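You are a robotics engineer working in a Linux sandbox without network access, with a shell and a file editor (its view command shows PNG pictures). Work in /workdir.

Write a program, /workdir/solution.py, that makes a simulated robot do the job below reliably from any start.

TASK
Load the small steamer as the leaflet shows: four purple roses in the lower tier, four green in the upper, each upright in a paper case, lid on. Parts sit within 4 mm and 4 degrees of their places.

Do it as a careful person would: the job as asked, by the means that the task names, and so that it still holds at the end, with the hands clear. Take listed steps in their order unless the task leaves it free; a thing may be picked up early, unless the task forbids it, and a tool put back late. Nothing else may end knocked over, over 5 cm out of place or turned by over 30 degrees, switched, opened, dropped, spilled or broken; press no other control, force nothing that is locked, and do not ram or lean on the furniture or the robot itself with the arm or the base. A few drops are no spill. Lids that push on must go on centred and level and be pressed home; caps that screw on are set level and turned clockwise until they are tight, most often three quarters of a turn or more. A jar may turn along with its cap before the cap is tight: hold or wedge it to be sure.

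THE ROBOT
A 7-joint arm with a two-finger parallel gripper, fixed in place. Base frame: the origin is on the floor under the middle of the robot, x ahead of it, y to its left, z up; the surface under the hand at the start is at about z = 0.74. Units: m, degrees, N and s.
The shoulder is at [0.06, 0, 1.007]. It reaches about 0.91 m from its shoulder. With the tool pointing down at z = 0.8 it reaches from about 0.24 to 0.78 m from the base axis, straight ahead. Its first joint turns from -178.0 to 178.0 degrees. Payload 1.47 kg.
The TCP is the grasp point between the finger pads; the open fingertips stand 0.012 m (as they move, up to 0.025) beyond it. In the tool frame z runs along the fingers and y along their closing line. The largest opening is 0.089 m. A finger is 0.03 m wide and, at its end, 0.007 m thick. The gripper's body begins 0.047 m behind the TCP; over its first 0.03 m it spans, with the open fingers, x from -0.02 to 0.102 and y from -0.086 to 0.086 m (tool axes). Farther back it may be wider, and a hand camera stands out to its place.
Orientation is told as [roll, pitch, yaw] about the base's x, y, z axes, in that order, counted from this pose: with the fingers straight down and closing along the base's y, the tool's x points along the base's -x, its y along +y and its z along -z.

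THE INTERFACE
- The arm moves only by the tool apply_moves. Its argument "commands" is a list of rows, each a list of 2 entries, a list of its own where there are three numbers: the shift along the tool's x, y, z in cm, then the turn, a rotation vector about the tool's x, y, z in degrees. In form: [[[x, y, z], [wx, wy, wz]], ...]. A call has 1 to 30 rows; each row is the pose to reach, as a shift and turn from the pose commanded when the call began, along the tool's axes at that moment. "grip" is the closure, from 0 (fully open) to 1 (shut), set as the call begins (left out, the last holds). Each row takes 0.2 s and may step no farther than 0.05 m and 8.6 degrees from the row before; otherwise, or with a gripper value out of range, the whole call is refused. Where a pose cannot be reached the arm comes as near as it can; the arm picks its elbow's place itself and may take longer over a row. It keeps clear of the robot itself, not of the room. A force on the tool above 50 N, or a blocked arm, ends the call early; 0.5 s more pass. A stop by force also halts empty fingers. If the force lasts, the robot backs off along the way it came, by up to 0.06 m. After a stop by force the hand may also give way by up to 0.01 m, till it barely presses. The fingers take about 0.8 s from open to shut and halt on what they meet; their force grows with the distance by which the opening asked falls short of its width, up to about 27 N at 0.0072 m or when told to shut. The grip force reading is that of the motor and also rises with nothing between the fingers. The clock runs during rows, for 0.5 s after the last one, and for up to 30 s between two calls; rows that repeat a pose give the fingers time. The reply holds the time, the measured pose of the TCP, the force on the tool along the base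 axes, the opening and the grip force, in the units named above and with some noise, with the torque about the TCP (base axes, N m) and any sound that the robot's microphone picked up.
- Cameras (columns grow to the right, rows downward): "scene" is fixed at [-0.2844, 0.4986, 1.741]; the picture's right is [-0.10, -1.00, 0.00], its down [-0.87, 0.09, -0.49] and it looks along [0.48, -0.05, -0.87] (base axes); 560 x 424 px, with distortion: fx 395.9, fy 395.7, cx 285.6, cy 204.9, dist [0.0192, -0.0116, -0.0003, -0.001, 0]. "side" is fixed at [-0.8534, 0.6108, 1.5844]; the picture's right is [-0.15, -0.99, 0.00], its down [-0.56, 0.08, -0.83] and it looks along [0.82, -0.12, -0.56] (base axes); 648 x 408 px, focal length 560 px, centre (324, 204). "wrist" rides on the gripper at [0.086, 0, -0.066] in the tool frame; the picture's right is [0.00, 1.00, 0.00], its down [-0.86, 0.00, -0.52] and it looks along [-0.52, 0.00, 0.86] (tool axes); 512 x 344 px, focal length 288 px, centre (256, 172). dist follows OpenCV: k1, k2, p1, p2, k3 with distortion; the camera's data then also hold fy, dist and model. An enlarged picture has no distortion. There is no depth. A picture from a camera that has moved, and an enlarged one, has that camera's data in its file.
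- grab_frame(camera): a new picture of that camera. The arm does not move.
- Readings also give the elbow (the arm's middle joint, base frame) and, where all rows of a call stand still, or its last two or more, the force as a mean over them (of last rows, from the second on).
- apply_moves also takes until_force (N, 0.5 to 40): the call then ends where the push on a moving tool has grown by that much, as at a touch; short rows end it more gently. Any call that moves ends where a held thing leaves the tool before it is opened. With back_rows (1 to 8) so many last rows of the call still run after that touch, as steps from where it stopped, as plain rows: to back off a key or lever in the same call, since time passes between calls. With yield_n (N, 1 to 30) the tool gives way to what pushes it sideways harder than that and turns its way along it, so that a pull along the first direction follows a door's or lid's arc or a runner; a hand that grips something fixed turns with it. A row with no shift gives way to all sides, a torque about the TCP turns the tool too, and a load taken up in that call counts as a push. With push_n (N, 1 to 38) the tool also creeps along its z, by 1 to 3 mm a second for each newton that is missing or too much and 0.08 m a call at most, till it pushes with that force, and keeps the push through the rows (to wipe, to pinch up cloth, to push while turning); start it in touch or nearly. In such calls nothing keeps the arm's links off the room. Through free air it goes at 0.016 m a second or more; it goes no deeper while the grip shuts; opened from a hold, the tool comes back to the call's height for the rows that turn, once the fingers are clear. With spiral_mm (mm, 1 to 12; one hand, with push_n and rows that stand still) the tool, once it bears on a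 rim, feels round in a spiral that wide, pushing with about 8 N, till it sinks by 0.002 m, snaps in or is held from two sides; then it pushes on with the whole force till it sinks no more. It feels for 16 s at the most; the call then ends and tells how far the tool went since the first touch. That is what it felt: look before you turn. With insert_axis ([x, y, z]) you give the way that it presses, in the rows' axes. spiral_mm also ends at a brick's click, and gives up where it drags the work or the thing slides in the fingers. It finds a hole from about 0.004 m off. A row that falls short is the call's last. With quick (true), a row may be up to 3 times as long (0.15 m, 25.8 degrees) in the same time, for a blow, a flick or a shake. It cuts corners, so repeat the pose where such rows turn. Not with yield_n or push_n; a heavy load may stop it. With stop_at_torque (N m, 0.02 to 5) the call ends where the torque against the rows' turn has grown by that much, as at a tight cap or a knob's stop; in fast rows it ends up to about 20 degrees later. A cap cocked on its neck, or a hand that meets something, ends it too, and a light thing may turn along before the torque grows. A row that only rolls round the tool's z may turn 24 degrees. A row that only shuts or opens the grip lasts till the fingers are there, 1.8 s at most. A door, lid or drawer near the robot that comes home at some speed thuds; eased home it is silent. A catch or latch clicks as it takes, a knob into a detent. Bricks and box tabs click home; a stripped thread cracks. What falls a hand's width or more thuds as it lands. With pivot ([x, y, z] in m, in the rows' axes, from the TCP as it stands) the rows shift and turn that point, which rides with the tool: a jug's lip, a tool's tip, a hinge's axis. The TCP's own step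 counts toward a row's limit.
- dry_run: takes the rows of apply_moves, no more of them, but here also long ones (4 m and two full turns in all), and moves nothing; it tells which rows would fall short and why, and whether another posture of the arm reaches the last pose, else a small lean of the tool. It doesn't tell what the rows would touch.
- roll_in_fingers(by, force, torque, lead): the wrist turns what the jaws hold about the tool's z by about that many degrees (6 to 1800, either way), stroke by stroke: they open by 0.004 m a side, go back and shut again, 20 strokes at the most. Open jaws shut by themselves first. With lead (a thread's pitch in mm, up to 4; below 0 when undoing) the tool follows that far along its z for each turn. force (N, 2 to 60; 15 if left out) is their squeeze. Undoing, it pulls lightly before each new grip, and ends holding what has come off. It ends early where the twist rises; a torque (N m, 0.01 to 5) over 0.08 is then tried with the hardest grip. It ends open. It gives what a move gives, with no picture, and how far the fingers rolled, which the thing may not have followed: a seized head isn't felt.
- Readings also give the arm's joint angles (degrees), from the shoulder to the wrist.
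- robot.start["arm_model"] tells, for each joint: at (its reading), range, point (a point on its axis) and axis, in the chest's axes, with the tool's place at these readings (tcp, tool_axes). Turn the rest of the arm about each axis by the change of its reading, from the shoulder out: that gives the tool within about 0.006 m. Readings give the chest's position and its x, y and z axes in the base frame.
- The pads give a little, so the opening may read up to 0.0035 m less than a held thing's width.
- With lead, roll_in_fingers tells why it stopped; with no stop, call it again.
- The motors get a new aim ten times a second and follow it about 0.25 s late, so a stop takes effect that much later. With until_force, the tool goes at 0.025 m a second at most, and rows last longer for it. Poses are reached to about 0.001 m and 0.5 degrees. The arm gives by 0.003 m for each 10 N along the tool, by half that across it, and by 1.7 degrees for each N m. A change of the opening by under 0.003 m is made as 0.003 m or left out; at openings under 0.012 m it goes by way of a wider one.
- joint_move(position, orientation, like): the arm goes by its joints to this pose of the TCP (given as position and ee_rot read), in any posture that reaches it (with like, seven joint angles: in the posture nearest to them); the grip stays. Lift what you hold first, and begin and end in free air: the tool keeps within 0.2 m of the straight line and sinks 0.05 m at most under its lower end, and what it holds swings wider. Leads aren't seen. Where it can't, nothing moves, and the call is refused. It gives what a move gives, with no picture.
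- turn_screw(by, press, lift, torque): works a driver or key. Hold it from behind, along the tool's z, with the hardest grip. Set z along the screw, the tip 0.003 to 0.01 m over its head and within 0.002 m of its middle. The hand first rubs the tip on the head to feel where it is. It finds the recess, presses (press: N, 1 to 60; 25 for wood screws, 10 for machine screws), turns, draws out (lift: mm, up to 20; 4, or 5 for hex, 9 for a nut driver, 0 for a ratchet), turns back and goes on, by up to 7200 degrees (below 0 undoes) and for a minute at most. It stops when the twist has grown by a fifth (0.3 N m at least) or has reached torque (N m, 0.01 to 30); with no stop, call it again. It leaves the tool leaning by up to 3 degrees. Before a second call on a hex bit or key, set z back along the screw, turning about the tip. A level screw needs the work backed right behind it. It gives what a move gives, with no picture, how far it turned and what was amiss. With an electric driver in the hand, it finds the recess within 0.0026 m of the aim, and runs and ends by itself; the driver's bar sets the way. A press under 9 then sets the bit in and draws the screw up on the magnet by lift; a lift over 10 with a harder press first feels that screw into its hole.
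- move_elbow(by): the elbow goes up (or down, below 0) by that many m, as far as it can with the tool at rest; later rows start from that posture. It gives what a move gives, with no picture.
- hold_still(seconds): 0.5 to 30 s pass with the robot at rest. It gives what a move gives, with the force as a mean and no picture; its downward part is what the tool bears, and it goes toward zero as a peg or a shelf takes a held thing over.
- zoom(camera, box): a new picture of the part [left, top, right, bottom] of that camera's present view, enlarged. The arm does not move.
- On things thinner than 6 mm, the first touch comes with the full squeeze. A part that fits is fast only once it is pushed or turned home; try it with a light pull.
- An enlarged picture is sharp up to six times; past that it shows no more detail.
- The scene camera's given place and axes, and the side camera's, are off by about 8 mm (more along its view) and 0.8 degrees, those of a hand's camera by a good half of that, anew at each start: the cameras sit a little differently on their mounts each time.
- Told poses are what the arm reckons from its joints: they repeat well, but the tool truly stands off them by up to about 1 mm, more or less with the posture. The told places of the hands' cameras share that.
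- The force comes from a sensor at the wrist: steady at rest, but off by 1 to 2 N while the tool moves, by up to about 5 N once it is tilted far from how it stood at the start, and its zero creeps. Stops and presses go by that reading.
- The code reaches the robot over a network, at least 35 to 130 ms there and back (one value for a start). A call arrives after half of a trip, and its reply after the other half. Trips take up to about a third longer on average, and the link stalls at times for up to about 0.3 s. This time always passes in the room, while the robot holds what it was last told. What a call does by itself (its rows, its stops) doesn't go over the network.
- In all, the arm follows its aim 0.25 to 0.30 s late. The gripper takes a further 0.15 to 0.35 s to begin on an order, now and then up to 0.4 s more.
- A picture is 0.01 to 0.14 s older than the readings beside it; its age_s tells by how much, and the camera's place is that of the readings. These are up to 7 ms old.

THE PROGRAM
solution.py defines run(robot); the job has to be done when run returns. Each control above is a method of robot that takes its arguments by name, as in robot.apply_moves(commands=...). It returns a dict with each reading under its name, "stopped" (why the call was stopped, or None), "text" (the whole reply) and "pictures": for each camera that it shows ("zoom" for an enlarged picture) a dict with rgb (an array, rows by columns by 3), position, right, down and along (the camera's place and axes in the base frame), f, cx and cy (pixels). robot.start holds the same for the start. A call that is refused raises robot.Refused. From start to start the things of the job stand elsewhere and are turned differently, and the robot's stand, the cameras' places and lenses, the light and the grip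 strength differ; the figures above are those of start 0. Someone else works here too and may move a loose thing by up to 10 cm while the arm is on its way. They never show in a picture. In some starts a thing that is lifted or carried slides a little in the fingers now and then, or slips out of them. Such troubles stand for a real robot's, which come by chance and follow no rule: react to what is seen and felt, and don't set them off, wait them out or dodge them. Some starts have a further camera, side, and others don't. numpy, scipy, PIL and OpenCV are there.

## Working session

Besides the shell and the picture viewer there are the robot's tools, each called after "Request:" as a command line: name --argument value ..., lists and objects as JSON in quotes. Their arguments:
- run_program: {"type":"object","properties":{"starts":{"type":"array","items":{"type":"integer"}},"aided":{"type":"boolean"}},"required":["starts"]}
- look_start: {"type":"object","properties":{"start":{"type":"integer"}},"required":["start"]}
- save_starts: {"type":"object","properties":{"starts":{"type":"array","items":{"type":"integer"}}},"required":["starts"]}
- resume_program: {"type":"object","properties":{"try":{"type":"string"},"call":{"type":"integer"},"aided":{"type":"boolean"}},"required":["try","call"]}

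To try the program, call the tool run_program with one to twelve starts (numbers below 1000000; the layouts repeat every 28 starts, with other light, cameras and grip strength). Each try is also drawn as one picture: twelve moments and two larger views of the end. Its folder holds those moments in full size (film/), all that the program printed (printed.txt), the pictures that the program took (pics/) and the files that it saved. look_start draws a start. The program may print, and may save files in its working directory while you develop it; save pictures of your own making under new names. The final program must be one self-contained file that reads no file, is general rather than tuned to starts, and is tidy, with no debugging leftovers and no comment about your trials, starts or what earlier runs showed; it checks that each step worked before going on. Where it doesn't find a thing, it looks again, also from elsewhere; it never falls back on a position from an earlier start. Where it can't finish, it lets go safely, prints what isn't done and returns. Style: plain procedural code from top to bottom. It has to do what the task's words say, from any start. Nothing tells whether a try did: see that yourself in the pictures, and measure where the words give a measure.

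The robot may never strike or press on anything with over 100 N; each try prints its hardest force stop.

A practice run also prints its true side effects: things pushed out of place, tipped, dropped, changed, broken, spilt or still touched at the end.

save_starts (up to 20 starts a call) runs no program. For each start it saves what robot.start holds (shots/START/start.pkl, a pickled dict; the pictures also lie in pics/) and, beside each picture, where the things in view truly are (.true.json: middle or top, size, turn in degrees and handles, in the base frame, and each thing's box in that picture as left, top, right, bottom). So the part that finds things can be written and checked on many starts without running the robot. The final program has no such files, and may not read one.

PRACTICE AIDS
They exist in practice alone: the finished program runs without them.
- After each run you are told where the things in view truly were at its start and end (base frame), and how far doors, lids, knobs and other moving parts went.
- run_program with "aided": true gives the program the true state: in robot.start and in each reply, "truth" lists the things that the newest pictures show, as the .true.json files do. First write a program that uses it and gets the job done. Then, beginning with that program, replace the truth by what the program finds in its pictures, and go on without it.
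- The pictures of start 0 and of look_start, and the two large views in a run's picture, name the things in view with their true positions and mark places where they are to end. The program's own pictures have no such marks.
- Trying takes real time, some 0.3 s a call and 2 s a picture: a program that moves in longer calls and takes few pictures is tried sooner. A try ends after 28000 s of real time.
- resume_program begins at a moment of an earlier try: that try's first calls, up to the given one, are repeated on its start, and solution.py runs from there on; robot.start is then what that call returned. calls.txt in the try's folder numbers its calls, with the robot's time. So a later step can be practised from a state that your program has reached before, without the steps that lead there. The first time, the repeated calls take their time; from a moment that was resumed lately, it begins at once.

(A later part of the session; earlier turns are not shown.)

```bash
cd /workdir; cat src/a_*.py src/b_*.py
```

```text
"""Load the small steamer: tier, cases, purple roses, tier, cases, green roses, lid.

Everything is found with the wrist camera. Poses are 4 x 4 matrices in the base frame; the pose of a
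thing has its origin under its middle and, for the steamer's parts, its x along the handles' line.
"""
from functools import lru_cache
from itertools import product
from types import SimpleNamespace

import cv2
import numpy as np
from scipy.ndimage import map_coordinates, maximum_filter
from scipy.optimize import least_squares
from scipy.spatial.transform import Rotation

TABLE = 0.74
SHOULDER = np.array([0.06, 0.0, 1.007])
UP = np.array([0.0, 0.0, 1.0])
CIRCLE = np.array([[np.cos(angle), np.sin(angle), 0] for angle in np.radians(np.arange(0, 360, 20))])
FLIP = np.diag([1.0, -1, -1, 1])
REACH = 0.640
CAMERA_PLACE, CAMERA_AXIS = np.array([0.086, 0, -0.066]), np.array([-0.516, 0, 0.857])

# Sizes of the things, m.
HEIGHT = {"pan": 0.060, "tier": 0.072, "lid": 0.071, "case": 0.017, "purple": 0.036, "green": 0.036}
WIDTH = {"case": 0.054, "purple": 0.042, "green": 0.042}
WALL_IN, WALL_OUT = 0.0825, 0.0857
NESTING = 0.0105
FLOOR, HOLE_LEVEL, CASE_FLOOR = 0.015, 0.013, 0.003
HOLES = np.array([[0.024 * i, 0.024 * j, HOLE_LEVEL] for i, j in product(range(-3, 4), repeat=2)])
SLOT = 0.0398
RIM_RADIUS, RIM_HEIGHT = 0.0267, 0.0145
ROSE_MIDDLE, ROSE_EYE = 0.015, 0.0335
ROSE_PARTS = ((0.0175, 0.0, 0.019), (0.012, 0.019, 0.029), (0.007, 0.029, 0.034))  # radius, bottom, top
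KNOB = 0.064
SAG = 0.1  # how much lower a tier reaches when it hangs askew from the fingertips

# The least score at which a case's rim or a rose's spiral counts as seen.
MATCH = 0.33

# Openings of the fingers, m: going round a thing, holding it, and letting it go.
OPEN, SNUG = 0.089, 0.062
WIDE = {"case": 0.068, "purple": 0.054, "green": 0.054}
CLOSED = {"case": 0.0495, "purple": 0.0395, "green": 0.0395, "tier": 0.0, "lid": 0.0}
LOOSE = {"case": 0.059, "purple": 0.048, "green": 0.048, "tier": 0.04, "lid": 0.05}

COLOURS = ("purple", "green")
NAMES = {"pan": "pan", "tier": "tier", "lid": "lid",
         "case": "paper case", "purple": "purple rose", "green": "green rose"}
ALL_THINGS = {"pan": 1, "tier": 2, "lid": 1, "case": 8, "purple": 4, "green": 4}

state = SimpleNamespace()


class Trouble(Exception):
    """A step did not go as planned."""


# ---------------------------------------------------------------- geometry

def pose(position, yaw=0.0):
    matrix = np.eye(4)
    cos, sin = np.cos(np.radians(yaw)), np.sin(np.radians(yaw))
    matrix[:2, :2] = [[cos, -sin], [sin, cos]]
    matrix[:3, 3] = position
    return matrix


def turn(degrees):
    """The pose that turns by a rotation vector."""
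    matrix = np.eye(4)
    matrix[:3, :3] = Rotation.from_rotvec(degrees, degrees=True).as_matrix()
    return matrix


def shifted(matrix, by):
    return pose(by) @ matrix


def between(first, second):
    """The second pose as seen from the first."""
    return np.linalg.inv(first) @ second


def carry_points(matrix, points):
    return np.asarray(points) @ matrix[:3, :3].T + matrix[:3, 3]


def yaw_of(matrix):
    return np.degrees(np.arctan2(matrix[1, 0] - matrix[0, 1], matrix[0, 0] + matrix[1, 1]))


def apart(first, second):
    """The level distance between two poses."""
    return np.linalg.norm(first[:2, 3] - second[:2, 3])


def deviation(first, second):
    """How far a corner of the steamer's parts moves, at the most, from one pose to the other."""
    corners = outline_of("tier")
    return np.linalg.norm(carry_points(first, corners) - carry_points(second, corners), axis=1).max()


def wrap(angle, period=360):
    return (angle + period / 2) % period - period / 2


def bearing(point):
    return np.degrees(np.arctan2(point[1], point[0] - SHOULDER[0]))


def radius(point):
    return np.linalg.norm(point[:2] - SHOULDER[:2])


def polar(angle, distance, z):
    angle = np.radians(angle)
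    return np.array([SHOULDER[0] + distance * np.cos(angle), distance * np.sin(angle), z])


def hand_pose(position, heading, tilt=0.0):
    """The camera's side of the hand points along heading, and the fingers lean that way by tilt."""
    return pose(position, heading) @ turn([0, -tilt, 0]) @ FLIP


def fingertip(gap):
    """How far the fingertips stand beyond the TCP."""
    return np.sqrt(0.055 ** 2 - (gap / 2 - 0.009) ** 2) - 0.030


def finger_boxes(gap):
    """The fingers as boxes (x, y and z ranges) in the tool frame."""
    tip = fingertip(gap)
    parts = [(0.015, 0.007, 0, 0.012), (0.015, 0.013, 0.012, 0.042),
             (0.016, 0.018, 0.042, 0.07), (0.007, 0.032, 0.054, 0.08)]
    return [((-half, half), (side * gap / 2, side * (gap / 2 + thick)), (tip - start, tip - end))
            for half, thick, start, end in parts for side in (1, -1)]


def outline_of(kind):
    """The corners of a thing's foot, in its own frame."""
    half = WIDTH.get(kind, 0.174) / 2
    return np.array(list(product((half, -half), (half, -half), [0])))


# ---------------------------------------------------------------- pictures

def make_view(picture, tool, gap):
    camera = pose(picture["position"])
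    camera[:3, :3] = np.transpose([picture["right"], picture["down"], picture["along"]])
    colour = np.log(np.asarray(picture["rgb"], np.float32) + 8)
    view = {"camera": camera, "f": picture["f"], "centre": np.array([picture["cx"], picture["cy"]]) - 0.5,
            "colour": colour, "grey": colour.mean(2), "tool": tool}
    free = np.ones(colour.shape[:2], np.uint8)
    for box in finger_boxes(gap):
        corners = project(view, carry_points(tool, list(product(*box))))
        cv2.fillConvexPoly(free, cv2.convexHull(corners.astype(np.int32)), 0)
    view["free"] = cv2.erode(free, np.ones((9, 9), np.uint8)).astype(np.float32)
    return view


def eye(view):
    return (view["camera"] @ state.mount)[:3, 3]


def project(view, points):
    local = carry_points(np.linalg.inv(view["camera"] @ state.mount), points)
    return view["centre"] + view["f"] * local[..., :2] / np.maximum(local[..., 2:], 1e-3)


def aim_point(view, z):
    """Where the camera's axis meets the level z."""
    camera = view["camera"] @ state.mount
    return camera[:3, 3] + camera[:3, 2] * (z - camera[2, 3]) / camera[2, 2]


def sample(image, pixels):
    return map_coordinates(image, [pixels[..., 1], pixels[..., 0]], order=1)


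def flatten(view, image, plane, half, step):
    """The image as it would look on the xy plane of a pose, with that pose's origin in the middle."""
    count = round(half / step)
    local = between(view["camera"] @ state.mount, plane @ pose([-count * step, -count * step, 0]))
    lens = np.array([[view["f"], 0, view["centre"][0]], [0, view["f"], view["centre"][1]], [0, 0, 1]])
    mapping = lens @ (local[:3, [0, 1, 3]] * [step, step, 1])
    border = cv2.BORDER_CONSTANT if image is view["free"] else cv2.BORDER_REPLICATE
    return cv2.warpPerspective(image, mapping, (2 * count + 1,) * 2,
                               flags=cv2.INTER_LINEAR | cv2.WARP_INVERSE_MAP, borderMode=border)


def peaks(score, step, spacing, least, most):
    """The best local maxima of a flattened score map, as (score, [x, y, 0]) about its middle."""
    size = round(spacing / step) | 1
    rows, columns = np.nonzero((score >= cv2.dilate(score, np.ones((size, size), np.uint8))) & (score > least))
    middle = len(score) // 2
    return [(score[rows[k], columns[k]], np.array([columns[k] - middle, rows[k] - middle, 0]) * step)
            for k in np.argsort(-score[rows, columns])[:most]]


def summit(score):
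    """The place (column, row) of a map's highest inner point, to a fraction of a pixel, about its middle."""
    row, column = np.array(np.unravel_index(score[1:-1, 1:-1].argmax(), np.array(score.shape) - 2)) + 1
    place = []
    for index, (before, at, after) in ((column, score[row, column - 1:column + 2]),
                                       (row, score[row - 1:row + 2, column])):
        bend = max(2 * at - before - after, 1e-9)
        place.append(index + np.clip((after - before) / 2 / bend, -1, 1) - len(score) // 2)
    return np.array(place), score[row, column]


def strongest(found, spacing):
    """Of detections that lie closer together than spacing, keep the best."""
    kept = []
    for thing in sorted(found, key=lambda thing: -thing["score"]):
        if all(apart(thing["pose"], other["pose"]) > spacing for other in kept):
            kept.append(thing)
    return kept


# ---------------------------------------------------------------- cases and roses

def offsets(half, step):
    """The points of a square patch about its middle, as complex numbers."""
    grid = np.arange(-round(half / step), round(half / step) + 1) * step
    return grid + 1j * grid[:, None]


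def correlate(image, kernel):
    parts = (np.real, np.imag) if np.iscomplexobj(kernel) else (np.real,)
    return sum(cv2.matchTemplate(np.float32(part(image)), np.float32(part(kernel)), cv2.TM_CCORR) for part in parts)


def slope_of(grey):
    """The brightness gradient, as complex numbers."""
    return (cv2.Sobel(grey, -1, 1, 0) + 1j * cv2.Sobel(grey, -1, 0, 1)) / 8


def circle_map(view, plane, half, step, inner, outer):
    """How well the edges round each point of the plane run in circles, between two radii."""
    spot = offsets(outer, step)
    half += spot.real.max()
    slope = slope_of(cv2.GaussianBlur(flatten(view, view["grey"], plane, half, step), (0, 0), 0.8))
    doubled = slope ** 2 / (abs(slope) ** 2 + 0.02 ** 2) * flatten(view, view["free"], plane, half, step)
    ring = (abs(spot) > inner) & (abs(spot) < outer)
    return correlate(doubled, ring * np.exp(2j * np.angle(spot)) / ring.sum())


def rim_map(view, plane, half, step):
    """How much of a thin, bright ring as large as a case's rim runs round each point of the plane."""
    spot = offsets(0.031, step)
    half += spot.real.max()
    pixel = max(0.00085, np.linalg.norm(eye(view) - plane[:3, 3]) / view["f"])
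    grey = cv2.GaussianBlur(flatten(view, view["grey"], plane, half, step), (0, 0), 0.8)
    free = flatten(view, view["free"], plane, half, step)
    brush = cv2.getStructuringElement(cv2.MORPH_ELLIPSE, (round(4 * pixel / step) | 1,) * 2)
    lines = np.clip(cv2.morphologyEx(grey, cv2.MORPH_TOPHAT, brush) / 0.075, 0, 1) * free
    slope = slope_of(grey)
    slope *= free / np.hypot(abs(slope), 1.3e-5 / pixel)
    inner, ring, outer = (np.exp(-((abs(spot) - RIM_RADIUS - side * pixel) / 0.0008) ** 2) for side in (-1.3, 0, 1.3))
    score = correlate(lines, ring) + correlate(slope, (inner - outer) / 2 * np.exp(1j * np.angle(spot)))
    return score / 2 / np.maximum(correlate(free, ring), 0.6 * ring.sum())


def colour_map(view, kind, plane, half, step):
    """How much of a rose-sized patch round each point of the plane has the colour of that kind of rose."""
    if kind not in view:
        red, green, blue = np.moveaxis(cv2.GaussianBlur(view["colour"], (0, 0), 0.7) - state.white, 2, 0)
        if kind == "purple":
            strength = np.minimum(blue - green - 0.15, 2 * (red - green)) / 0.2
        else:
            strength = np.minimum(green - blue - 0.35, 4 * (green - red)) / 0.4
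        view[kind] = np.clip(strength, 0, 1) * view["free"]
    spot = offsets(0.024, step)
    half += spot.real.max()
    patch = np.maximum(0.024 ** 2 - abs(spot) ** 2, 0)
    image = flatten(view, view[kind], plane, half, step) * flatten(view, view["free"], plane, half, step)
    return correlate(image, patch / patch.sum())


def match_round(view, kind, guess, search):
    """The exact pose of an upright case (by its rim) or rose (by the eye of its spiral) near a guess."""
    step = 0.0005
    if kind == "case":
        scores = rim_map(view, guess @ pose(UP * RIM_HEIGHT), search, step)
    else:
        scores = circle_map(view, guess @ pose(UP * ROSE_EYE), search, step, 0.002, 0.009)
        scores *= colour_map(view, kind, guess @ pose(UP * ROSE_MIDDLE), search, step) > 0.5
    offset, score = summit(scores)
    return {"kind": kind, "pose": guess @ pose([*(offset * step), 0]), "score": score}


def find_upturned(view, floor, half, least=0.55):
    """Cases that lie upside down round a pose, by their bottoms: plain discs, brighter than the wall round them."""
    step, plane = 0.001, floor @ pose(UP * HEIGHT["case"])
    spot = offsets(0.026, step)
    half += spot.real.max()
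    slope = slope_of(flatten(view, view["grey"], plane, half, step))
    slope *= flatten(view, view["free"], plane, half, step) / np.hypot(abs(slope), 0.04)
    ring, disc = abs(abs(spot) - 0.024) < step, abs(spot) < 0.02
    edge = -correlate(slope, ring * np.exp(1j * np.angle(spot)) / ring.sum())
    scores = edge - correlate(abs(slope), disc / disc.sum())
    return [{"kind": "case", "pose": floor @ pose(place), "score": score, "slope": 180}
            for score, place in peaks(scores, step, 0.04, least, 4)]


def match_any_way(view, kind, guess):
    """A case or rose near a guessed pose. One that has fallen over has a slope, and a rose its x toward the bud."""
    upright = match_round(view, kind, guess, 0.008)
    if upright["score"] > MATCH:
        return upright
    if kind == "case":
        return (find_upturned(view, guess, 0.012, MATCH) + [upright])[0]
    step, plane, place = 0.001, guess @ pose(UP * 0.02), guess[:3, 3]
    patch = flatten(view, view[kind], plane, 0.04, step)
    fits = []
    for slope, yaw in [(180, bearing(place) + 180), *product((90, 112), range(0, 360, 10))]:
        lying = pose(place + UP * 0.019, yaw) @ turn([0, slope, 0]) @ pose(-UP * 0.018)
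        drawing = np.zeros_like(view["free"])
        for size, *ends in ROSE_PARTS:
            corners = project(view, carry_points(lying, np.vstack([CIRCLE * size + UP * end for end in ends])))
            cv2.fillConvexPoly(drawing, cv2.convexHull(np.int32(corners * 16)), 1, shift=4)
        template = flatten(view, drawing, plane, 0.028, step)
        offset, score = summit(cv2.matchTemplate(patch, template, cv2.TM_CCOEFF_NORMED))
        middle = carry_points(guess, [*(offset * step), 0])
        fits.append({"kind": kind, "pose": pose(middle, yaw), "score": score, "slope": slope})
    return max(fits, key=lambda fit: fit["score"])


def match_case(view, guess, search):
    """Match a drawing of an empty case, as the camera would see it, near a guessed pose."""
    plane = guess @ pose(UP * RIM_HEIGHT)
    x, y, height = between(plane, pose(eye(view)))[:3, 3]
    step = max(0.0005, 0.7 * np.linalg.norm([x, y, height]) / view["f"])
    spot = offsets(0.04, step)
    scales = height / (height + np.linspace(0.0135, 0, 5))
    discs = [size * scale - abs(spot - (x + 1j * y) * (1 - scale))
             for scale, size in zip(scales, np.linspace(0.022, 0.026, 5))]
    outline = np.max(discs, 0)
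    drawing = 1.2 * ((discs[0] > 0) & (discs[-1] > 0)) - (outline > 0)
    drawing[abs(discs[-1]) < 0.0008] = 0.6
    mask = (outline > -0.005) & (flatten(view, view["free"], plane, 0.04, step) > 0.99)
    if mask.sum() < 0.6 * (outline > -0.005).sum():
        return {"kind": "case", "pose": guess, "score": 0.0}
    scores = cv2.matchTemplate(flatten(view, view["grey"], plane, 0.04 + search, step),
                               cv2.GaussianBlur(drawing.astype(np.float32), (0, 0), 1.0),
                               cv2.TM_CCOEFF_NORMED, mask=mask.astype(np.float32))
    offset, score = summit(np.nan_to_num(scores, posinf=0, neginf=0))
    return {"kind": "case", "pose": guess @ pose([*(offset * step), 0]), "score": score}


def find_round(view, kind):
    """All cases, or roses of one colour, on the table."""
    step, half, guesses = 0.002, 0.4, []
    level = RIM_HEIGHT if kind == "case" else ROSE_MIDDLE
    plane = pose(aim_point(view, TABLE + level))
    if kind == "case":
        for roundness, spot in peaks(circle_map(view, plane, half, step, 0.0195, 0.0285), step, 0.05, 0.3, 14):
            guess = plane @ pose(spot - UP * level)
            whole = match_case(view, match_case(view, guess, 0.015)["pose"], 0.005)
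            rim = match_round(view, kind, guess, 0.012)
            if whole["score"] * roundness > 0.28:
                guesses.append(whole["pose"])
            elif rim["score"] > 0.55:
                guesses.append(rim["pose"])
    else:
        for _, spot in peaks(colour_map(view, kind, plane, half, step), step, 0.05, 0.65, 14):
            guesses.append(plane @ pose(spot - UP * level))
    found = [match_any_way(view, kind, guess) if kind in COLOURS and np.linalg.norm(eye(view) - guess[:3, 3]) < 0.45
             else match_round(view, kind, guess, 0.008) for guess in guesses]
    found = [thing for thing in found if thing["score"] > (0.85 if "slope" in thing else MATCH)]
    if kind == "case":
        found += find_upturned(view, plane @ pose(-UP * level), 0.3)
    return strongest(found, 0.03)


def find_inside(view, tier):
    """The cases and roses in a tier."""
    step, half, found = 0.0005, 0.064, []
    floor = tier @ pose(UP * FLOOR)
    for _, spot in peaks(rim_map(view, floor @ pose(UP * RIM_HEIGHT), half, step), step, 0.05, 0.35, 5):
        found.append(match_round(view, "case", floor @ pose(spot), 0.003))
    found = strongest(found + find_upturned(view, floor, half), 0.02)
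    floor = floor @ pose(UP * CASE_FLOOR)
    for kind in COLOURS:
        spots = peaks(colour_map(view, kind, floor @ pose(UP * ROSE_MIDDLE), half, step), step, 0.05, 0.6, 5)
        found += strongest([match_any_way(view, kind, floor @ pose(spot)) for _, spot in spots], 0.02)
    return found
```

```bash
cd /workdir; cat src/c_sq.py src/d_plan.py
```

```text
# ---------------------------------------------------------------- pan, tiers and lid

def square_edges(half, z, length):
    """The four sides of a square, each in two halves, as pairs of end points."""
    return [carry_points(pose([0, 0, z], yaw), [[half, 0, 0], [half, way * length, 0]])
            for yaw in (0, 90, 180, 270) for way in (1, -1)]


@lru_cache
def edges_of(kind):
    if kind == "lid":
        ribs = [carry_points(pose([0, 0, 0], yaw), [[0.022, 0.022, 0.043], [0.068, 0.068, 0.020]])
                for yaw in (0, 90, 180, 270)]
        return np.array(square_edges(0.087, 0.0135, 0.08) + square_edges(0.0725, 0.0175, 0.068) + ribs)
    top = HEIGHT[kind] - 0.001
    bar = [[[0.114, 0, 0], [0.114, way * 0.025, 0]] for way in (1, -1)]
    bar += [[[0.104, y, 0], [0.112, y, 0]] for y in (-0.028, 0.028)]
    handles = [carry_points(pose([0, 0, top - 0.015], yaw), edge) for yaw in (0, 180) for edge in bar]
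    return np.array(square_edges(WALL_IN, top, 0.075) + square_edges(WALL_OUT, top, 0.075)
                    + square_edges(WALL_IN, top - 0.057, 0.07) + handles)


def edge_strength(view, poses, edges, blur):
    """For each pose and edge, the mean step in brightness across that edge in the picture."""
    if blur not in view:
        view[blur] = cv2.GaussianBlur(view["grey"], (0, 0), blur)
    ends = project(view, np.array([carry_points(matrix, edges) for matrix in poses]))
    along = ends[:, :, 1:] - ends[:, :, :1]
    points = ends[:, :, :1] + along * np.linspace(0, 1, 16)[:, None]
    across = along[..., ::-1] * [1, -1] / np.linalg.norm(along, axis=-1, keepdims=True) * max(0.6, blur)
    steps = sample(view[blur], points + across) - sample(view[blur], points - across)
    return abs((np.clip(steps, -0.4, 0.4) * (sample(view["free"], points) > 0.99)).mean(-1))


def edge_scores(views, kind, poses, blur=0.5):
    return np.mean([np.sqrt(edge_strength(view, poses, edges_of(kind), blur)).mean(1) for view in views], 0)


def fit_edges(views, kind, guess, search, depth=0.0):
    """Shift and turn a pose until the thing's edges lie on those in the pictures."""
    sight = between(guess, pose(eye(views[0])))[:3, 3]
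    ways = [(np.array([1, 0, 0]), 0, search), (np.array([0, 1, 0]), 0, search), (np.zeros(3), 600, search)]
    if depth:
        ways.append((sight / sight[2], 0, depth))
    for share, blur in ((1, 1.2), (0.7, 0.8), (0.5, 0.5), (0.15, 0.5)):
        for shift, yaw, span in ways:
            poses = [guess @ pose(shift * by, yaw * by) for by in np.linspace(-span, span, 41) * share]
            scores = edge_scores(views, kind, poses, blur)
            guess = poses[scores.argmax()]
    return {"kind": kind, "pose": guess, "score": scores.max()}


def prominence(views, kind, matrix):
    """By how much a thing's edges fit better at a pose than anywhere one hole's spacing off it."""
    scores = edge_scores(views, kind, [matrix @ pose([x, y, 0]) for x, y in product((0, -0.024, 0.024), repeat=2)])
    return scores[0] - scores[1:].max()


def square_spots(view, z, half):
    """Poses at which four straight edges form a square on the level z."""
    step, found = 0.002, []
    reach = round(half / step)
    for yaw in range(0, 90, 4):
        plane = pose(aim_point(view, z), yaw)
        grey = cv2.GaussianBlur(flatten(view, view["grey"], plane, 0.4, step), (0, 0), 0.7)
        free = flatten(view, view["free"], plane, 0.4, step)
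        score = 0
        for across, box, axis in (((1, 0), (1, 2 * reach - 5), 1), ((0, 1), (2 * reach - 5, 1), 0)):
            slope = np.clip(cv2.Sobel(grey, -1, *across) / 8, -0.06, 0.06) / 0.06 * free
            line = np.sqrt(maximum_filter(abs(cv2.blur(slope, box)), 3, axes=axis))
            score = score + np.roll(line, reach, axis) + np.roll(line, -reach, axis)
        found += [{"pose": plane @ pose(spot), "score": value} for value, spot in peaks(score / 4, step, 0.05, 0.55, 5)]
    return [spot["pose"] for spot in strongest(found, 0.02)[:6]]


def find_holes(view, tier, search):
    """The holes of a tier's floor that show near their places: their indices and pixels."""
    step, size = 0.0005, round(search / 0.0005)
    plane = tier @ pose(UP * HOLE_LEVEL)
    grey = cv2.GaussianBlur(flatten(view, view["grey"], plane, 0.09, step), (0, 0), 6)
    xx, yy, xy = (cv2.Sobel(grey, -1, *order) * 9 for order in ((2, 0), (0, 2), (1, 1)))
    blobs = np.sqrt(np.maximum(xx * yy - xy ** 2, 0))
    free = cv2.erode(flatten(view, view["free"], plane, 0.09, step), np.ones((13, 13), np.uint8))
    indices, spots = [], []
    for index, hole in enumerate(HOLES):
        column, row = np.round(hole[:2] / step).astype(int) + len(grey) // 2
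        offset, strength = summit(blobs[row - size:row + size + 1, column - size:column + size + 1])
        in_sight = free[row + round(offset[1]), column + round(offset[0])] > 0.99
        if in_sight and strength > 0.04 and abs(offset).max() < size - 1:
            indices.append(index)
            spots.append(hole + [*(offset * step), 0])
    return np.array(indices, int), project(view, carry_points(tier, np.reshape(spots, (-1, 3))))


def nudged(matrix, change):
    return matrix @ pose(change[:3]) @ turn(np.degrees(change[3:]))


def fit_holes(view, guess, level=True):
    """A tier's pose from its holes, with the number of holes that agree as its score."""
    free = np.array([1, 1, 0, 0, 0, 1]) if level else np.ones(6)
    for search in (0.011, 0.006, 0.003):
        indices, pixels = find_holes(view, guess, search)
        if len(indices) < 6:
            return {"kind": "tier", "pose": guess, "score": 0}
        scale = view["f"] / np.linalg.norm(eye(view) - guess[:3, 3]) * 0.0003

        def misses(change):
            return (project(view, carry_points(nudged(guess, change * free), HOLES[indices])) - pixels).ravel() / scale

        result = least_squares(misses, np.zeros(6), loss="cauchy", f_scale=search / 0.003, x_scale=0.001)
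        guess = nudged(guess, result.x * free)
    return {"kind": "tier", "pose": guess, "score": int((np.hypot(*result.fun.reshape(-1, 2).T) < 2.5).sum())}


def fit_vessel(view, kind, spot):
    """The pan or a tier under a square, turned so that its handles fit."""
    fits = [fit_edges([view], kind, spot @ pose(-UP * 0.065, yaw), 0.014) for yaw in (0, 90)]
    return max(fits, key=lambda fit: fit["score"])


def find_vessels(view, z=TABLE):
    """The pan and the empty tiers on the level z: a tier has holes in its floor, the pan none."""
    found = []
    for spot in square_spots(view, z + 0.065, 0.084):
        pan, tier = fit_vessel(view, "pan", spot), fit_vessel(view, "tier", spot)
        holes = fit_holes(view, tier["pose"], level=False)["score"]
        in_sight = sample(view["free"], project(view, carry_points(pan["pose"], HOLES))).mean()
        if holes >= 20 and tier["score"] > 0.27:
            found.append(tier)
        elif holes < 12 and in_sight > 0.8 and pan["score"] > 0.3:
            found.append(pan)
    return strongest(found, 0.15)


def find_lid(view, z=TABLE):
    """Lids on the level z: a dark knob with a square rim round it."""
    step, found = 0.002, []
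    plane = pose(aim_point(view, z + KNOB))
    grey = flatten(view, view["grey"], plane, 0.4, step)
    dark = np.clip(state.white.mean() - cv2.dilate(grey, np.ones((5, 5), np.uint8)), 0, 1.2)
    score = (cv2.GaussianBlur(dark, (0, 0), 3) - cv2.GaussianBlur(dark, (0, 0), 9))
    score *= cv2.erode(flatten(view, view["free"], plane, 0.4, step), np.ones((11, 11), np.uint8))
    for _, spot in peaks(score, step, 0.05, 0.15, 8):
        poses = [plane @ pose(spot + [x, y, -KNOB], yaw)
                 for x, y, yaw in product((-0.004, 0, 0.004), (-0.004, 0, 0.004), range(0, 90, 3))]
        found.append(fit_edges([view], "lid", poses[edge_scores([view], "lid", poses, 1.2).argmax()], 0.006))
    return strongest([lid for lid in found if lid["score"] > 0.26], 0.15)


def fit_mount(sightings, tier):
    """Fit the camera's true place on the hand to sightings of one tier's holes.

    Gives the tier's pose and the typical miss in pixels.
    """
    def unpack(values):
        state.mount = nudged(np.eye(4), values[:6])
        return tier @ pose([values[6], values[7], 0], np.degrees(values[8]))

    def misses(values):
        holes = carry_points(unpack(values), HOLES)
        return np.concatenate([(project(view, holes[indices]) - pixels).ravel() / 2
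                               for view, indices, pixels in sightings] + [values[:3] / 0.008, values[3:6] / 0.01])

    result = least_squares(misses, np.zeros(9), loss="soft_l1", x_scale=0.001)
    return unpack(result.x), 2 * np.median(abs(result.fun))


# ---------------------------------------------------------------- reach and room

def to_polar(tool):
    """A hand pose as bearing, radius, height, heading (counted from outward) and lean."""
    place, heading = tool[:3, 3], yaw_of(tool @ FLIP)
    lean = Rotation.from_matrix((pose(place, -heading) @ tool @ FLIP)[:3, :3]).as_rotvec(degrees=True)
    return np.array([bearing(place), radius(place), place[2], wrap(heading - bearing(place)), *lean])


def from_polar(values):
    return pose(polar(*values[:3]), values[0] + values[3]) @ turn(values[4:]) @ FLIP


def wrist(tool):
    """The wrist's distance from the shoulder, by how many degrees it is bent, and its place."""
    along = tool[:3, 2]
    flange = tool[:3, 3] - 0.2468 * along - SHOULDER
    out = flange - (flange @ along) * along
    out /= np.linalg.norm(out)
    centre = flange - 0.076 * out
    distance = np.linalg.norm(centre)
    elbow = np.arccos(min(1, (distance ** 2 + 0.3512 ** 2 - 0.2977 ** 2) / (2 * distance * 0.3512)))
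    slope = np.arccos(centre[2] / distance) + elbow + np.radians(12.75)
    forearm = np.append(centre[:2] / np.linalg.norm(centre[:2]) * np.sin(slope), np.cos(slope))
    return distance, np.degrees(np.arctan2(forearm @ out, forearm @ along)), centre + SHOULDER


def within_reach(tool, pivot=None):
    """The pose, leaned outward about a pivot (or the TCP) as far as it takes to reach it."""
    place = tool[:3, 3] if pivot is None else pivot
    axis = np.cross(place - SHOULDER, UP) / radius(place)
    for lean in np.arange(0, 50, 0.25):
        leaned = pose(place) @ turn(axis * lean) @ pose(-place) @ tool
        if wrist(leaned)[0] <= REACH:
            break
    return leaned


@lru_cache(maxsize=64)
def hand_points(gap):
    """Points on the edges of the fingers, the gripper's body and its fittings, in the tool frame."""
    linkage = gap / 2 + 0.042
    boxes = finger_boxes(gap) + [((-0.02, 0.02), (-linkage, linkage), (-0.047, -0.09))]
    halves = [((0.02, 0.106), 0.02, (-0.047, -0.11)), ((-0.057, -0.02), 0.022, (-0.078, -0.14)),
              ((-0.04, 0.04), 0.055, (-0.077, -0.15)), ((-0.05, 0.05), 0.065, (-0.14, -0.25))]
    boxes += [(x, (0, side * y), z) for x, y, z in halves for side in (1, -1)]
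    points = []
    for box in boxes:
        grid = np.array(list(product(*(np.linspace(*ends, int(abs(ends[1] - ends[0]) / 0.005) + 2) for ends in box))))
        points.append(grid[sum(np.isin(grid[:, k], box[k]) for k in range(3)) >= 2])
    return np.concatenate(points)


def distance_to(thing, points):
    """How close the points come to a thing, taken as solid from its top down."""
    x, y, z = carry_points(np.linalg.inv(thing["pose"]), points).T
    x, y, above = abs(x), abs(y), z - HEIGHT[thing["kind"]]
    if thing["kind"] in WIDTH:
        return np.maximum(np.hypot(x, y) - WIDTH[thing["kind"]] / 2, above).min()
    ring = np.maximum(x, y)
    if thing["kind"] == "lid":
        return np.maximum(ring - 0.088, z - np.interp(ring, [0.02, 0.022, 0.0725], [0.071, 0.048, 0.02])).min()
    wall = np.maximum(np.maximum(WALL_IN - ring, ring - WALL_OUT), above)
    handles = np.max([abs(x - 0.1) - 0.015, y - 0.028, above + 0.012], 0)
    return min(wall.min(), handles.min())


def top_of(thing):
    return thing["pose"][2, 3] + HEIGHT[thing["kind"]]


def inland(point):
    """How far a point lies inside the part of the table where things have been seen."""
    area = cv2.convexHull(np.float32([seen[:2, 3] for seen in state.seen]))
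    return cv2.pointPolygonTest(area, point[:2], True)


def openness(point, things):
    """How well the hand can work at a point: clear of things, the more so of tall ones, and of the table's edge."""
    room = [distance_to(thing, [point]) - (top_of(thing) - point[2]) / 2 for thing in things]
    return min(0.06, inland(point) + 0.02, *room) - 0.1 * abs(radius(point) - 0.52)


def strain(tool, gap, things):
    """What it costs to have the hand at that pose; inf where it is out of reach or has no room.

    A pose that has been tried before costs more.
    """
    distance, bend, joint = wrist(tool)
    heading = to_polar(tool)[3]
    if distance > REACH or abs(heading) > 151 or bend < (3 if abs(heading) < 3 else 16):
        return np.inf
    points = carry_points(tool, hand_points(gap))
    room = 0.02
    for thing in things:
        low = points[points[:, 2] < top_of(thing) + room]
        if len(low) and apart(thing["pose"], tool) < 0.3:
            room = min(room, distance_to(thing, low))
        if joint[2] < top_of(thing) + 0.08:
            room = min(room, distance_to(thing, [joint]) - 0.06)
        if room < 0.0015:
            return np.inf
    tries = sum(np.linalg.norm((tool - other) * [1, 1, 1, 10]) < 0.3 for other in state.tried)
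    return 0.01 / room + (heading / 120) ** 2 + max(0, 25 - bend) / 10 + max(0, distance - 0.628) * 100 + tries


def clear_of(level, tool, gap):
    """The hand's pose, lifted where a part of the hand would be lower than a level."""
    return shifted(tool, UP * max(0, level - carry_points(tool, hand_points(gap))[:, 2].min()))


def round_grips(kind):
    """The ways to hold a case or a rose, as (cost, the tool's pose in the thing's frame)."""
    grips = []
    for tilt, aside in product((0, 5, 10, 15, 20, 26, 32, 38, 44, 50), (-0.009, -0.005, 0, 0.004, 0.008)):
        height = max(0.005 if kind == "case" else 0.009, 0.0045 + (aside + 0.015) * np.sin(np.radians(tilt)))
        off_middle = aside + (0.0145 - height) * np.sin(np.radians(tilt))
        if height < 0.0105 and abs(off_middle) < 0.0088:
            tool = hand_pose(UP * height, 0, tilt) @ pose([-aside, 0, -fingertip(WIDTH[kind])])
            grips.append(((tilt / 30) ** 2 + 0.5 * (tilt < 10) + (off_middle / 0.007) ** 2, tool))
    return grips


def best_heading(spot, grip, gap, things):
    """The cheapest hand pose that holds a round thing on the spot by that grip, as (cost, pose)."""
    place = spot[:3, 3]
    tools = [pose(place, bearing(place) + heading) @ grip for heading in range(-150, 151, 6)]
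    costs = [strain(tool, gap, things) for tool in tools]
    return min(costs), tools[np.argmin(costs)]
```

```bash
cd /workdir; cat src/e_move.py
```

```text
# ---------------------------------------------------------------- moving

def note(reply):
    state.tool = pose(reply["position"])
    state.tool[:3, :3] = Rotation.from_euler("xyz", reply["ee_rot"], degrees=True).as_matrix() * [-1, 1, -1]
    state.gap, state.squeeze, state.joints = reply["finger_gap"], reply["grip_force"], reply["joint angles"]
    state.force = np.linalg.norm(reply["ft_force"])
    return reply["stopped"]


def step_between(first, second):
    """The shift (m) and the turn (degrees) from one pose to another, in the first one's axes."""
    step = between(first, second)
    return step[:3, 3], Rotation.from_matrix(step[:3, :3]).as_rotvec(degrees=True)


def miss(target):
    """How far the tool is from a pose, in m and in degrees."""
    return [np.linalg.norm(part) for part in step_between(state.tool, target)]


def send(poses, gap=None, **options):
    """Run rows counted from the measured pose, which takes out any steady lag of the arm."""
    if gap is not None:
        state.asked, options["grip"] = gap, float(np.clip(1 - gap / OPEN, 0, 1))
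    steps = [step_between(state.tool, target) for target in poses]
    rows = [[(100 * shift).tolist(), twist.tolist()] for shift, twist in steps]
    return note(state.robot.apply_moves(commands=rows, **options))


def set_gap(gap):
    send([state.tool], gap)


def glide(start, end, **options):
    """Go between two polar poses, easing in and out. Gives the reason if the arm stopped early."""
    def along(share):
        return within_reach(from_polar(start + (end - start) * share))

    marks = [along(share) for share in np.linspace(0, 1, 9)]
    length, angle = 8 * np.linalg.norm([step_between(*pair) for pair in zip(marks, marks[1:])], axis=2).max(0)
    gain = 0.005 if state.held else 0.012
    count = int(max(1.6 * length / 0.046, 1.6 * angle / 8, np.sqrt(5 * length / gain))) + 1
    if count > 29:
        middle = (start + end) / 2
        return glide(start, middle, **options) or glide(middle, end, **options)
    shares = (1 - np.cos(np.linspace(0, np.pi, count + 1)[1:])) / 2
    return send([along(share) for share in [*shares, 1]], **options)


def move(target, **options):
    """Go straight to a pose. With until_force, tells whether the hand touched something on the way."""
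    for _ in range(4):
        stopped = glide(to_polar(state.tool), to_polar(target), **options)
        distance, angle = miss(within_reach(target))
        if not stopped and distance < 0.006 and angle < 3:
            return False
        if stopped and "left the tool" in stopped:
            check_hold()
        elif stopped and "as was asked" in stopped:
            return True
        elif stopped or state.force > 12:
            raise Trouble("the arm was " + (stopped or "held up"))
    raise Trouble("the arm does not get to its goal")


def settle(target):
    """Go to a pose as exactly as the arm can."""
    for _ in range(3):
        distance, angle = miss(within_reach(target))
        if distance > 0.0009 or angle > 0.6:
            move(target)


def lower(target, force=4.0):
    """Go down to a pose, feeling for contact. Gives the height that was left at a touch."""
    if move(shifted(target, UP * 0.003), until_force=force) or move(target, until_force=force):
        return state.tool[2, 3] - target[2, 3]
    return 0.0


def raised(tool, level):
    """The pose, lifted so that the hand and what it holds are no lower than a level."""
    points = hand_points(round(state.gap, 2))
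    if state.held:
        foot = outline_of(state.held["kind"]) - UP * state.held["sag"]
        points = np.vstack([points, carry_points(state.held["grasp"], foot)])
    lifted = tool
    for _ in range(2):
        lifted = shifted(lifted, UP * max(0, level - carry_points(within_reach(lifted), points)[:, 2].min()))
    return lifted


def safe_level():
    return max([TABLE + HEIGHT["tier"], *map(top_of, state.stack + state.things + state.doubts)]) + 0.025


def rise():
    above = raised(state.tool, safe_level())
    if miss(above)[0] > 0.004:
        move(above)


def carry_tier(target):
    """Carry a tier across feeling for contact, as it may swing down in the fingers.

    The force reading drifts as the hand turns, so a stop counts only if it keeps coming.
    """
    for _ in range(3):
        check_hold()
        if not move(target, until_force=3):
            return
    state.held["sag"] = SAG
    raise Trouble("the tier touched something on its way")


def travel(target, gap=None):
    """Go up, across and down to a pose; the fingers take the given opening on the way across."""
    rise()
    above = raised(target, safe_level())
    if state.held and state.held["kind"] == "tier":
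        carry_tier(above)
    else:
        # The hand leans less at half way where the wrist would otherwise turn over.
        way = np.linspace(to_polar(state.tool), to_polar(above), 11)
        if min(wrist(within_reach(from_polar(values)))[1] for values in way[1:-1]) < 6:
            move(raised(from_polar(way[5] * [1, 1, 1, 1, 0.5, 0.5, 0.5]), safe_level()), gap=gap)
        move(above, gap=gap)
    if abs(state.joints[2]) > 35:
        note(state.robot.move_elbow(by=0.3))
    if above[2, 3] > target[2, 3] + 0.001 and move(target, until_force=5):
        raise Trouble("the hand touched something on its way down")


def take_posture():
    """Go high above the table and bring the arm into its plain posture, camera outward."""
    move(raised(state.tool, 1.06))
    angle = bearing(state.tool[:3, 3])
    for distance, height in ((0.48, 1.08), (0.48, 1.2), (0.36, 1.1), (0.55, 1.08)):
        try:
            return note(state.robot.joint_move(position=polar(angle, distance, height).tolist(),
                                               orientation=[0, 0, float(wrap(angle + 180))],
                                               like=[float(angle), 0, 0, 100, 0, 80, 0]))
        except state.robot.Refused:
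            continue
    raise Trouble("the arm finds no way into its plain posture")


# ---------------------------------------------------------------- looking

def look():
    picture = state.robot.grab_frame(camera="wrist")["pictures"]["wrist"]
    return make_view(picture, state.tool, state.gap)


def look_at(point, heading=0, distance=0.27, tilt=31):
    """Aim the camera at a point, leaning the hand as the arm's reach demands, and take a picture."""
    for lean in range(tilt, -10, -3):
        tool = hand_pose(point, bearing(point) + heading, lean) @ pose(-distance * CAMERA_AXIS - CAMERA_PLACE)
        tool = within_reach(tool, point)
        if wrist(tool)[1] > 25:
            break
    travel(raised(tool, safe_level()), OPEN)
    return look()


def covers(big, thing):
    """Whether a thing's middle is within the outline of the pan, a tier or the lid."""
    return abs(between(big["pose"], thing["pose"])[:2, 3]).max() < 0.095


def hides(big, thing, view):
    """Whether the pan, a tier or the lid stands between the camera and a thing's place on the table."""
    place = thing["pose"][:3, 3]
    share = (big["pose"][2, 3] - TABLE) / (eye(view)[2] - TABLE)
    return covers(big, {"pose": pose(place + (eye(view) - place) * share)})


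def take_stock(view, kinds):
    """Enter the things of these kinds that the picture shows on the table."""
    found = find_vessels(view) if {"pan", "tier"} & set(kinds) else []
    found += find_lid(view) if "lid" in kinds else []
    found += [thing for kind in WIDTH if kind in kinds for thing in find_round(view, kind)]
    for thing in found:
        big = thing["kind"] not in WIDTH
        rivals = [other for other in state.things if (other["kind"] not in WIDTH) == big
                  and apart(thing["pose"], other["pose"]) < (0.15 if big else 0.035)]
        hidden = any(hides(other, thing, view) for other in state.stack + state.things
                     if other["kind"] not in WIDTH and not any(other is rival for rival in rivals))
        beaten = big and any(rival["score"] > thing["score"] for rival in rivals)
        if not hidden and not beaten and radius(thing["pose"][:3, 3]) < 0.9:
            forget(*rivals, *(other for other in state.things if big and covers(thing, other)))
            state.things.append(thing)
            state.seen.append(thing["pose"])


def forget(*things):
    state.things = [other for other in state.things if not any(other is thing for thing in things)]


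def known(kind):
    return [thing for thing in state.things if thing["kind"] == kind]


def search(wanted):
    """Look over the table, from each thing seen on to its neighbours, until so many of each kind are known."""
    def complete():
        return all(len(known(kind)) >= count for kind, count in wanted.items())

    for offset, (distance, tilt, spacing) in product((0, 0.5), ((0.53, 31, 20), (0.64, 40, 22), (0.47, 12, 36))):
        angles = bearing(state.tool[:3, 3]) + np.arange(-7 + offset, 8) * spacing
        stops = [hand_pose(polar(angle, distance, 1.08 - 0.06 * offset), angle, tilt)
                 for angle in angles if abs(angle) < 113]
        while not complete():
            nearby = [k for k, stop in enumerate(stops)
                      if min((apart(stop, seen) for seen in state.seen), default=0) < 0.25]
            if not nearby:
                break
            travel(stops.pop(min(nearby, key=lambda k: apart(stops[k], state.tool))), OPEN)
            view = look()
            state.shades.append(view["colour"][view["grey"] > np.median(view["grey"])][::50])
            state.white = np.median(np.concatenate(state.shades), 0)
            take_stock(view, [kind for kind in HEIGHT if kind in WIDTH or kind in wanted])
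    return complete()


def locate(kind):
    """The nearest thing of that kind on the table, searched for if none is known."""
    if not search({kind: 1}):
        raise Trouble("no " + NAMES[kind] + " is to be seen")
    return min(known(kind), key=lambda thing: radius(thing["pose"][:3, 3]))


def measure(thing):
    """Find the exact pose of the pan, a tier or the lid, and the sides with the handles, from two close views."""
    kind, middle = thing["kind"], thing["pose"][:3, 3] + UP * 0.03
    views = [look_at(middle, heading, tilt=25) for heading in (-45, 45)]
    rough = [fit_edges(views, kind, thing["pose"] @ pose([0, 0, 0], yaw), 0.012) for yaw in (0, 90)]
    seen = fit_edges(views, kind, max(rough, key=lambda fit: fit["score"])["pose"], 0.006)
    if kind == "tier":
        holes = fit_holes(views[1], seen["pose"], level=False)
        leans = holes["score"] >= 20 and holes["pose"][2, 2] < np.cos(np.radians(2))
        seen = fit_edges(views, kind, holes["pose"], 0.004) if leans else seen
    if prominence(views, kind, seen["pose"]) < (0.1 if kind == "pan" else 0.06):
        raise lost(thing, "is not where it was")
    thing["pose"] = seen["pose"]


def on_top(height):
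    """The pose that high over the foot of the steamer's top part, half way between its middle and the pan's."""
    pan, top = state.stack[0]["pose"], state.stack[-1]["pose"]
    return pose([*(pan + top)[:2, 3] / 2, top[2, 3] + height], yaw_of(top))


def next_seat():
    return on_top(HEIGHT[state.stack[-1]["kind"]] - NESTING)


def follow(seen):
    """Shift and turn what is known of the whole steamer, so that its top part lines up with this pose."""
    top = state.stack[-1]["pose"]
    change = pose([*seen[:2, 3], top[2, 3]], yaw_of(top) + wrap(yaw_of(seen) - yaw_of(top), 90)) @ np.linalg.inv(top)
    for part in state.stack:
        part["pose"] = change @ part["pose"]


def lost(thing, how):
    """Strike a thing off, to be looked for again where it was. Gives the trouble to raise."""
    forget(thing)
    state.doubts.append(thing)
    return Trouble(f"the {NAMES[thing['kind']]} {how}")


def look_again(thing):
    """Renew what is known round the place where a thing was: on the table and, for its parts, on the steamer."""
    kind = thing["kind"]
    forget(*(other for other in state.things if other["kind"] in WIDTH and apart(other["pose"], thing["pose"]) < 0.08))
    view = look_at(np.append(thing["pose"][:2, 3], TABLE), distance=0.3 if kind in WIDTH else 0.42)
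    take_stock(view, {*WIDTH, kind})
    if kind not in WIDTH and state.stack and apart(thing["pose"], next_seat()) < 0.15:
        seat = next_seat()
        view = look_at(seat[:3, 3], distance=0.35)
        found = (find_lid if kind == "lid" else find_vessels)(view, seat[2, 3])
        state.things += [part for part in found if part["kind"] == kind and apart(part["pose"], seat) < 0.06]


def calibrate():
    """Work out how the camera truly sits on the hand, from a tier seen from several sides."""
    tier, sightings, error = locate("tier")["pose"], [], np.inf
    for place in ((0, 0.33, 31), (45, 0.27, 25), (90, 0.24, 12), (0, 0.22, 15), (-45, 0.27, 25), (-90, 0.24, 12)):
        view = look_at(tier[:3, 3] + UP * FLOOR, *place)
        seen = fit_holes(view, fit_edges([view], "tier", tier, 0.015)["pose"], level=False)
        if seen["score"] >= 20:
            sightings.append((view, *find_holes(view, seen["pose"], 0.003)))
            tier, error = fit_mount(sightings, tier)
    state.things = []
    if len(sightings) < 4 or error > 1:
        state.mount = np.eye(4)
        raise Trouble("the pictures of the tier do not agree")
```

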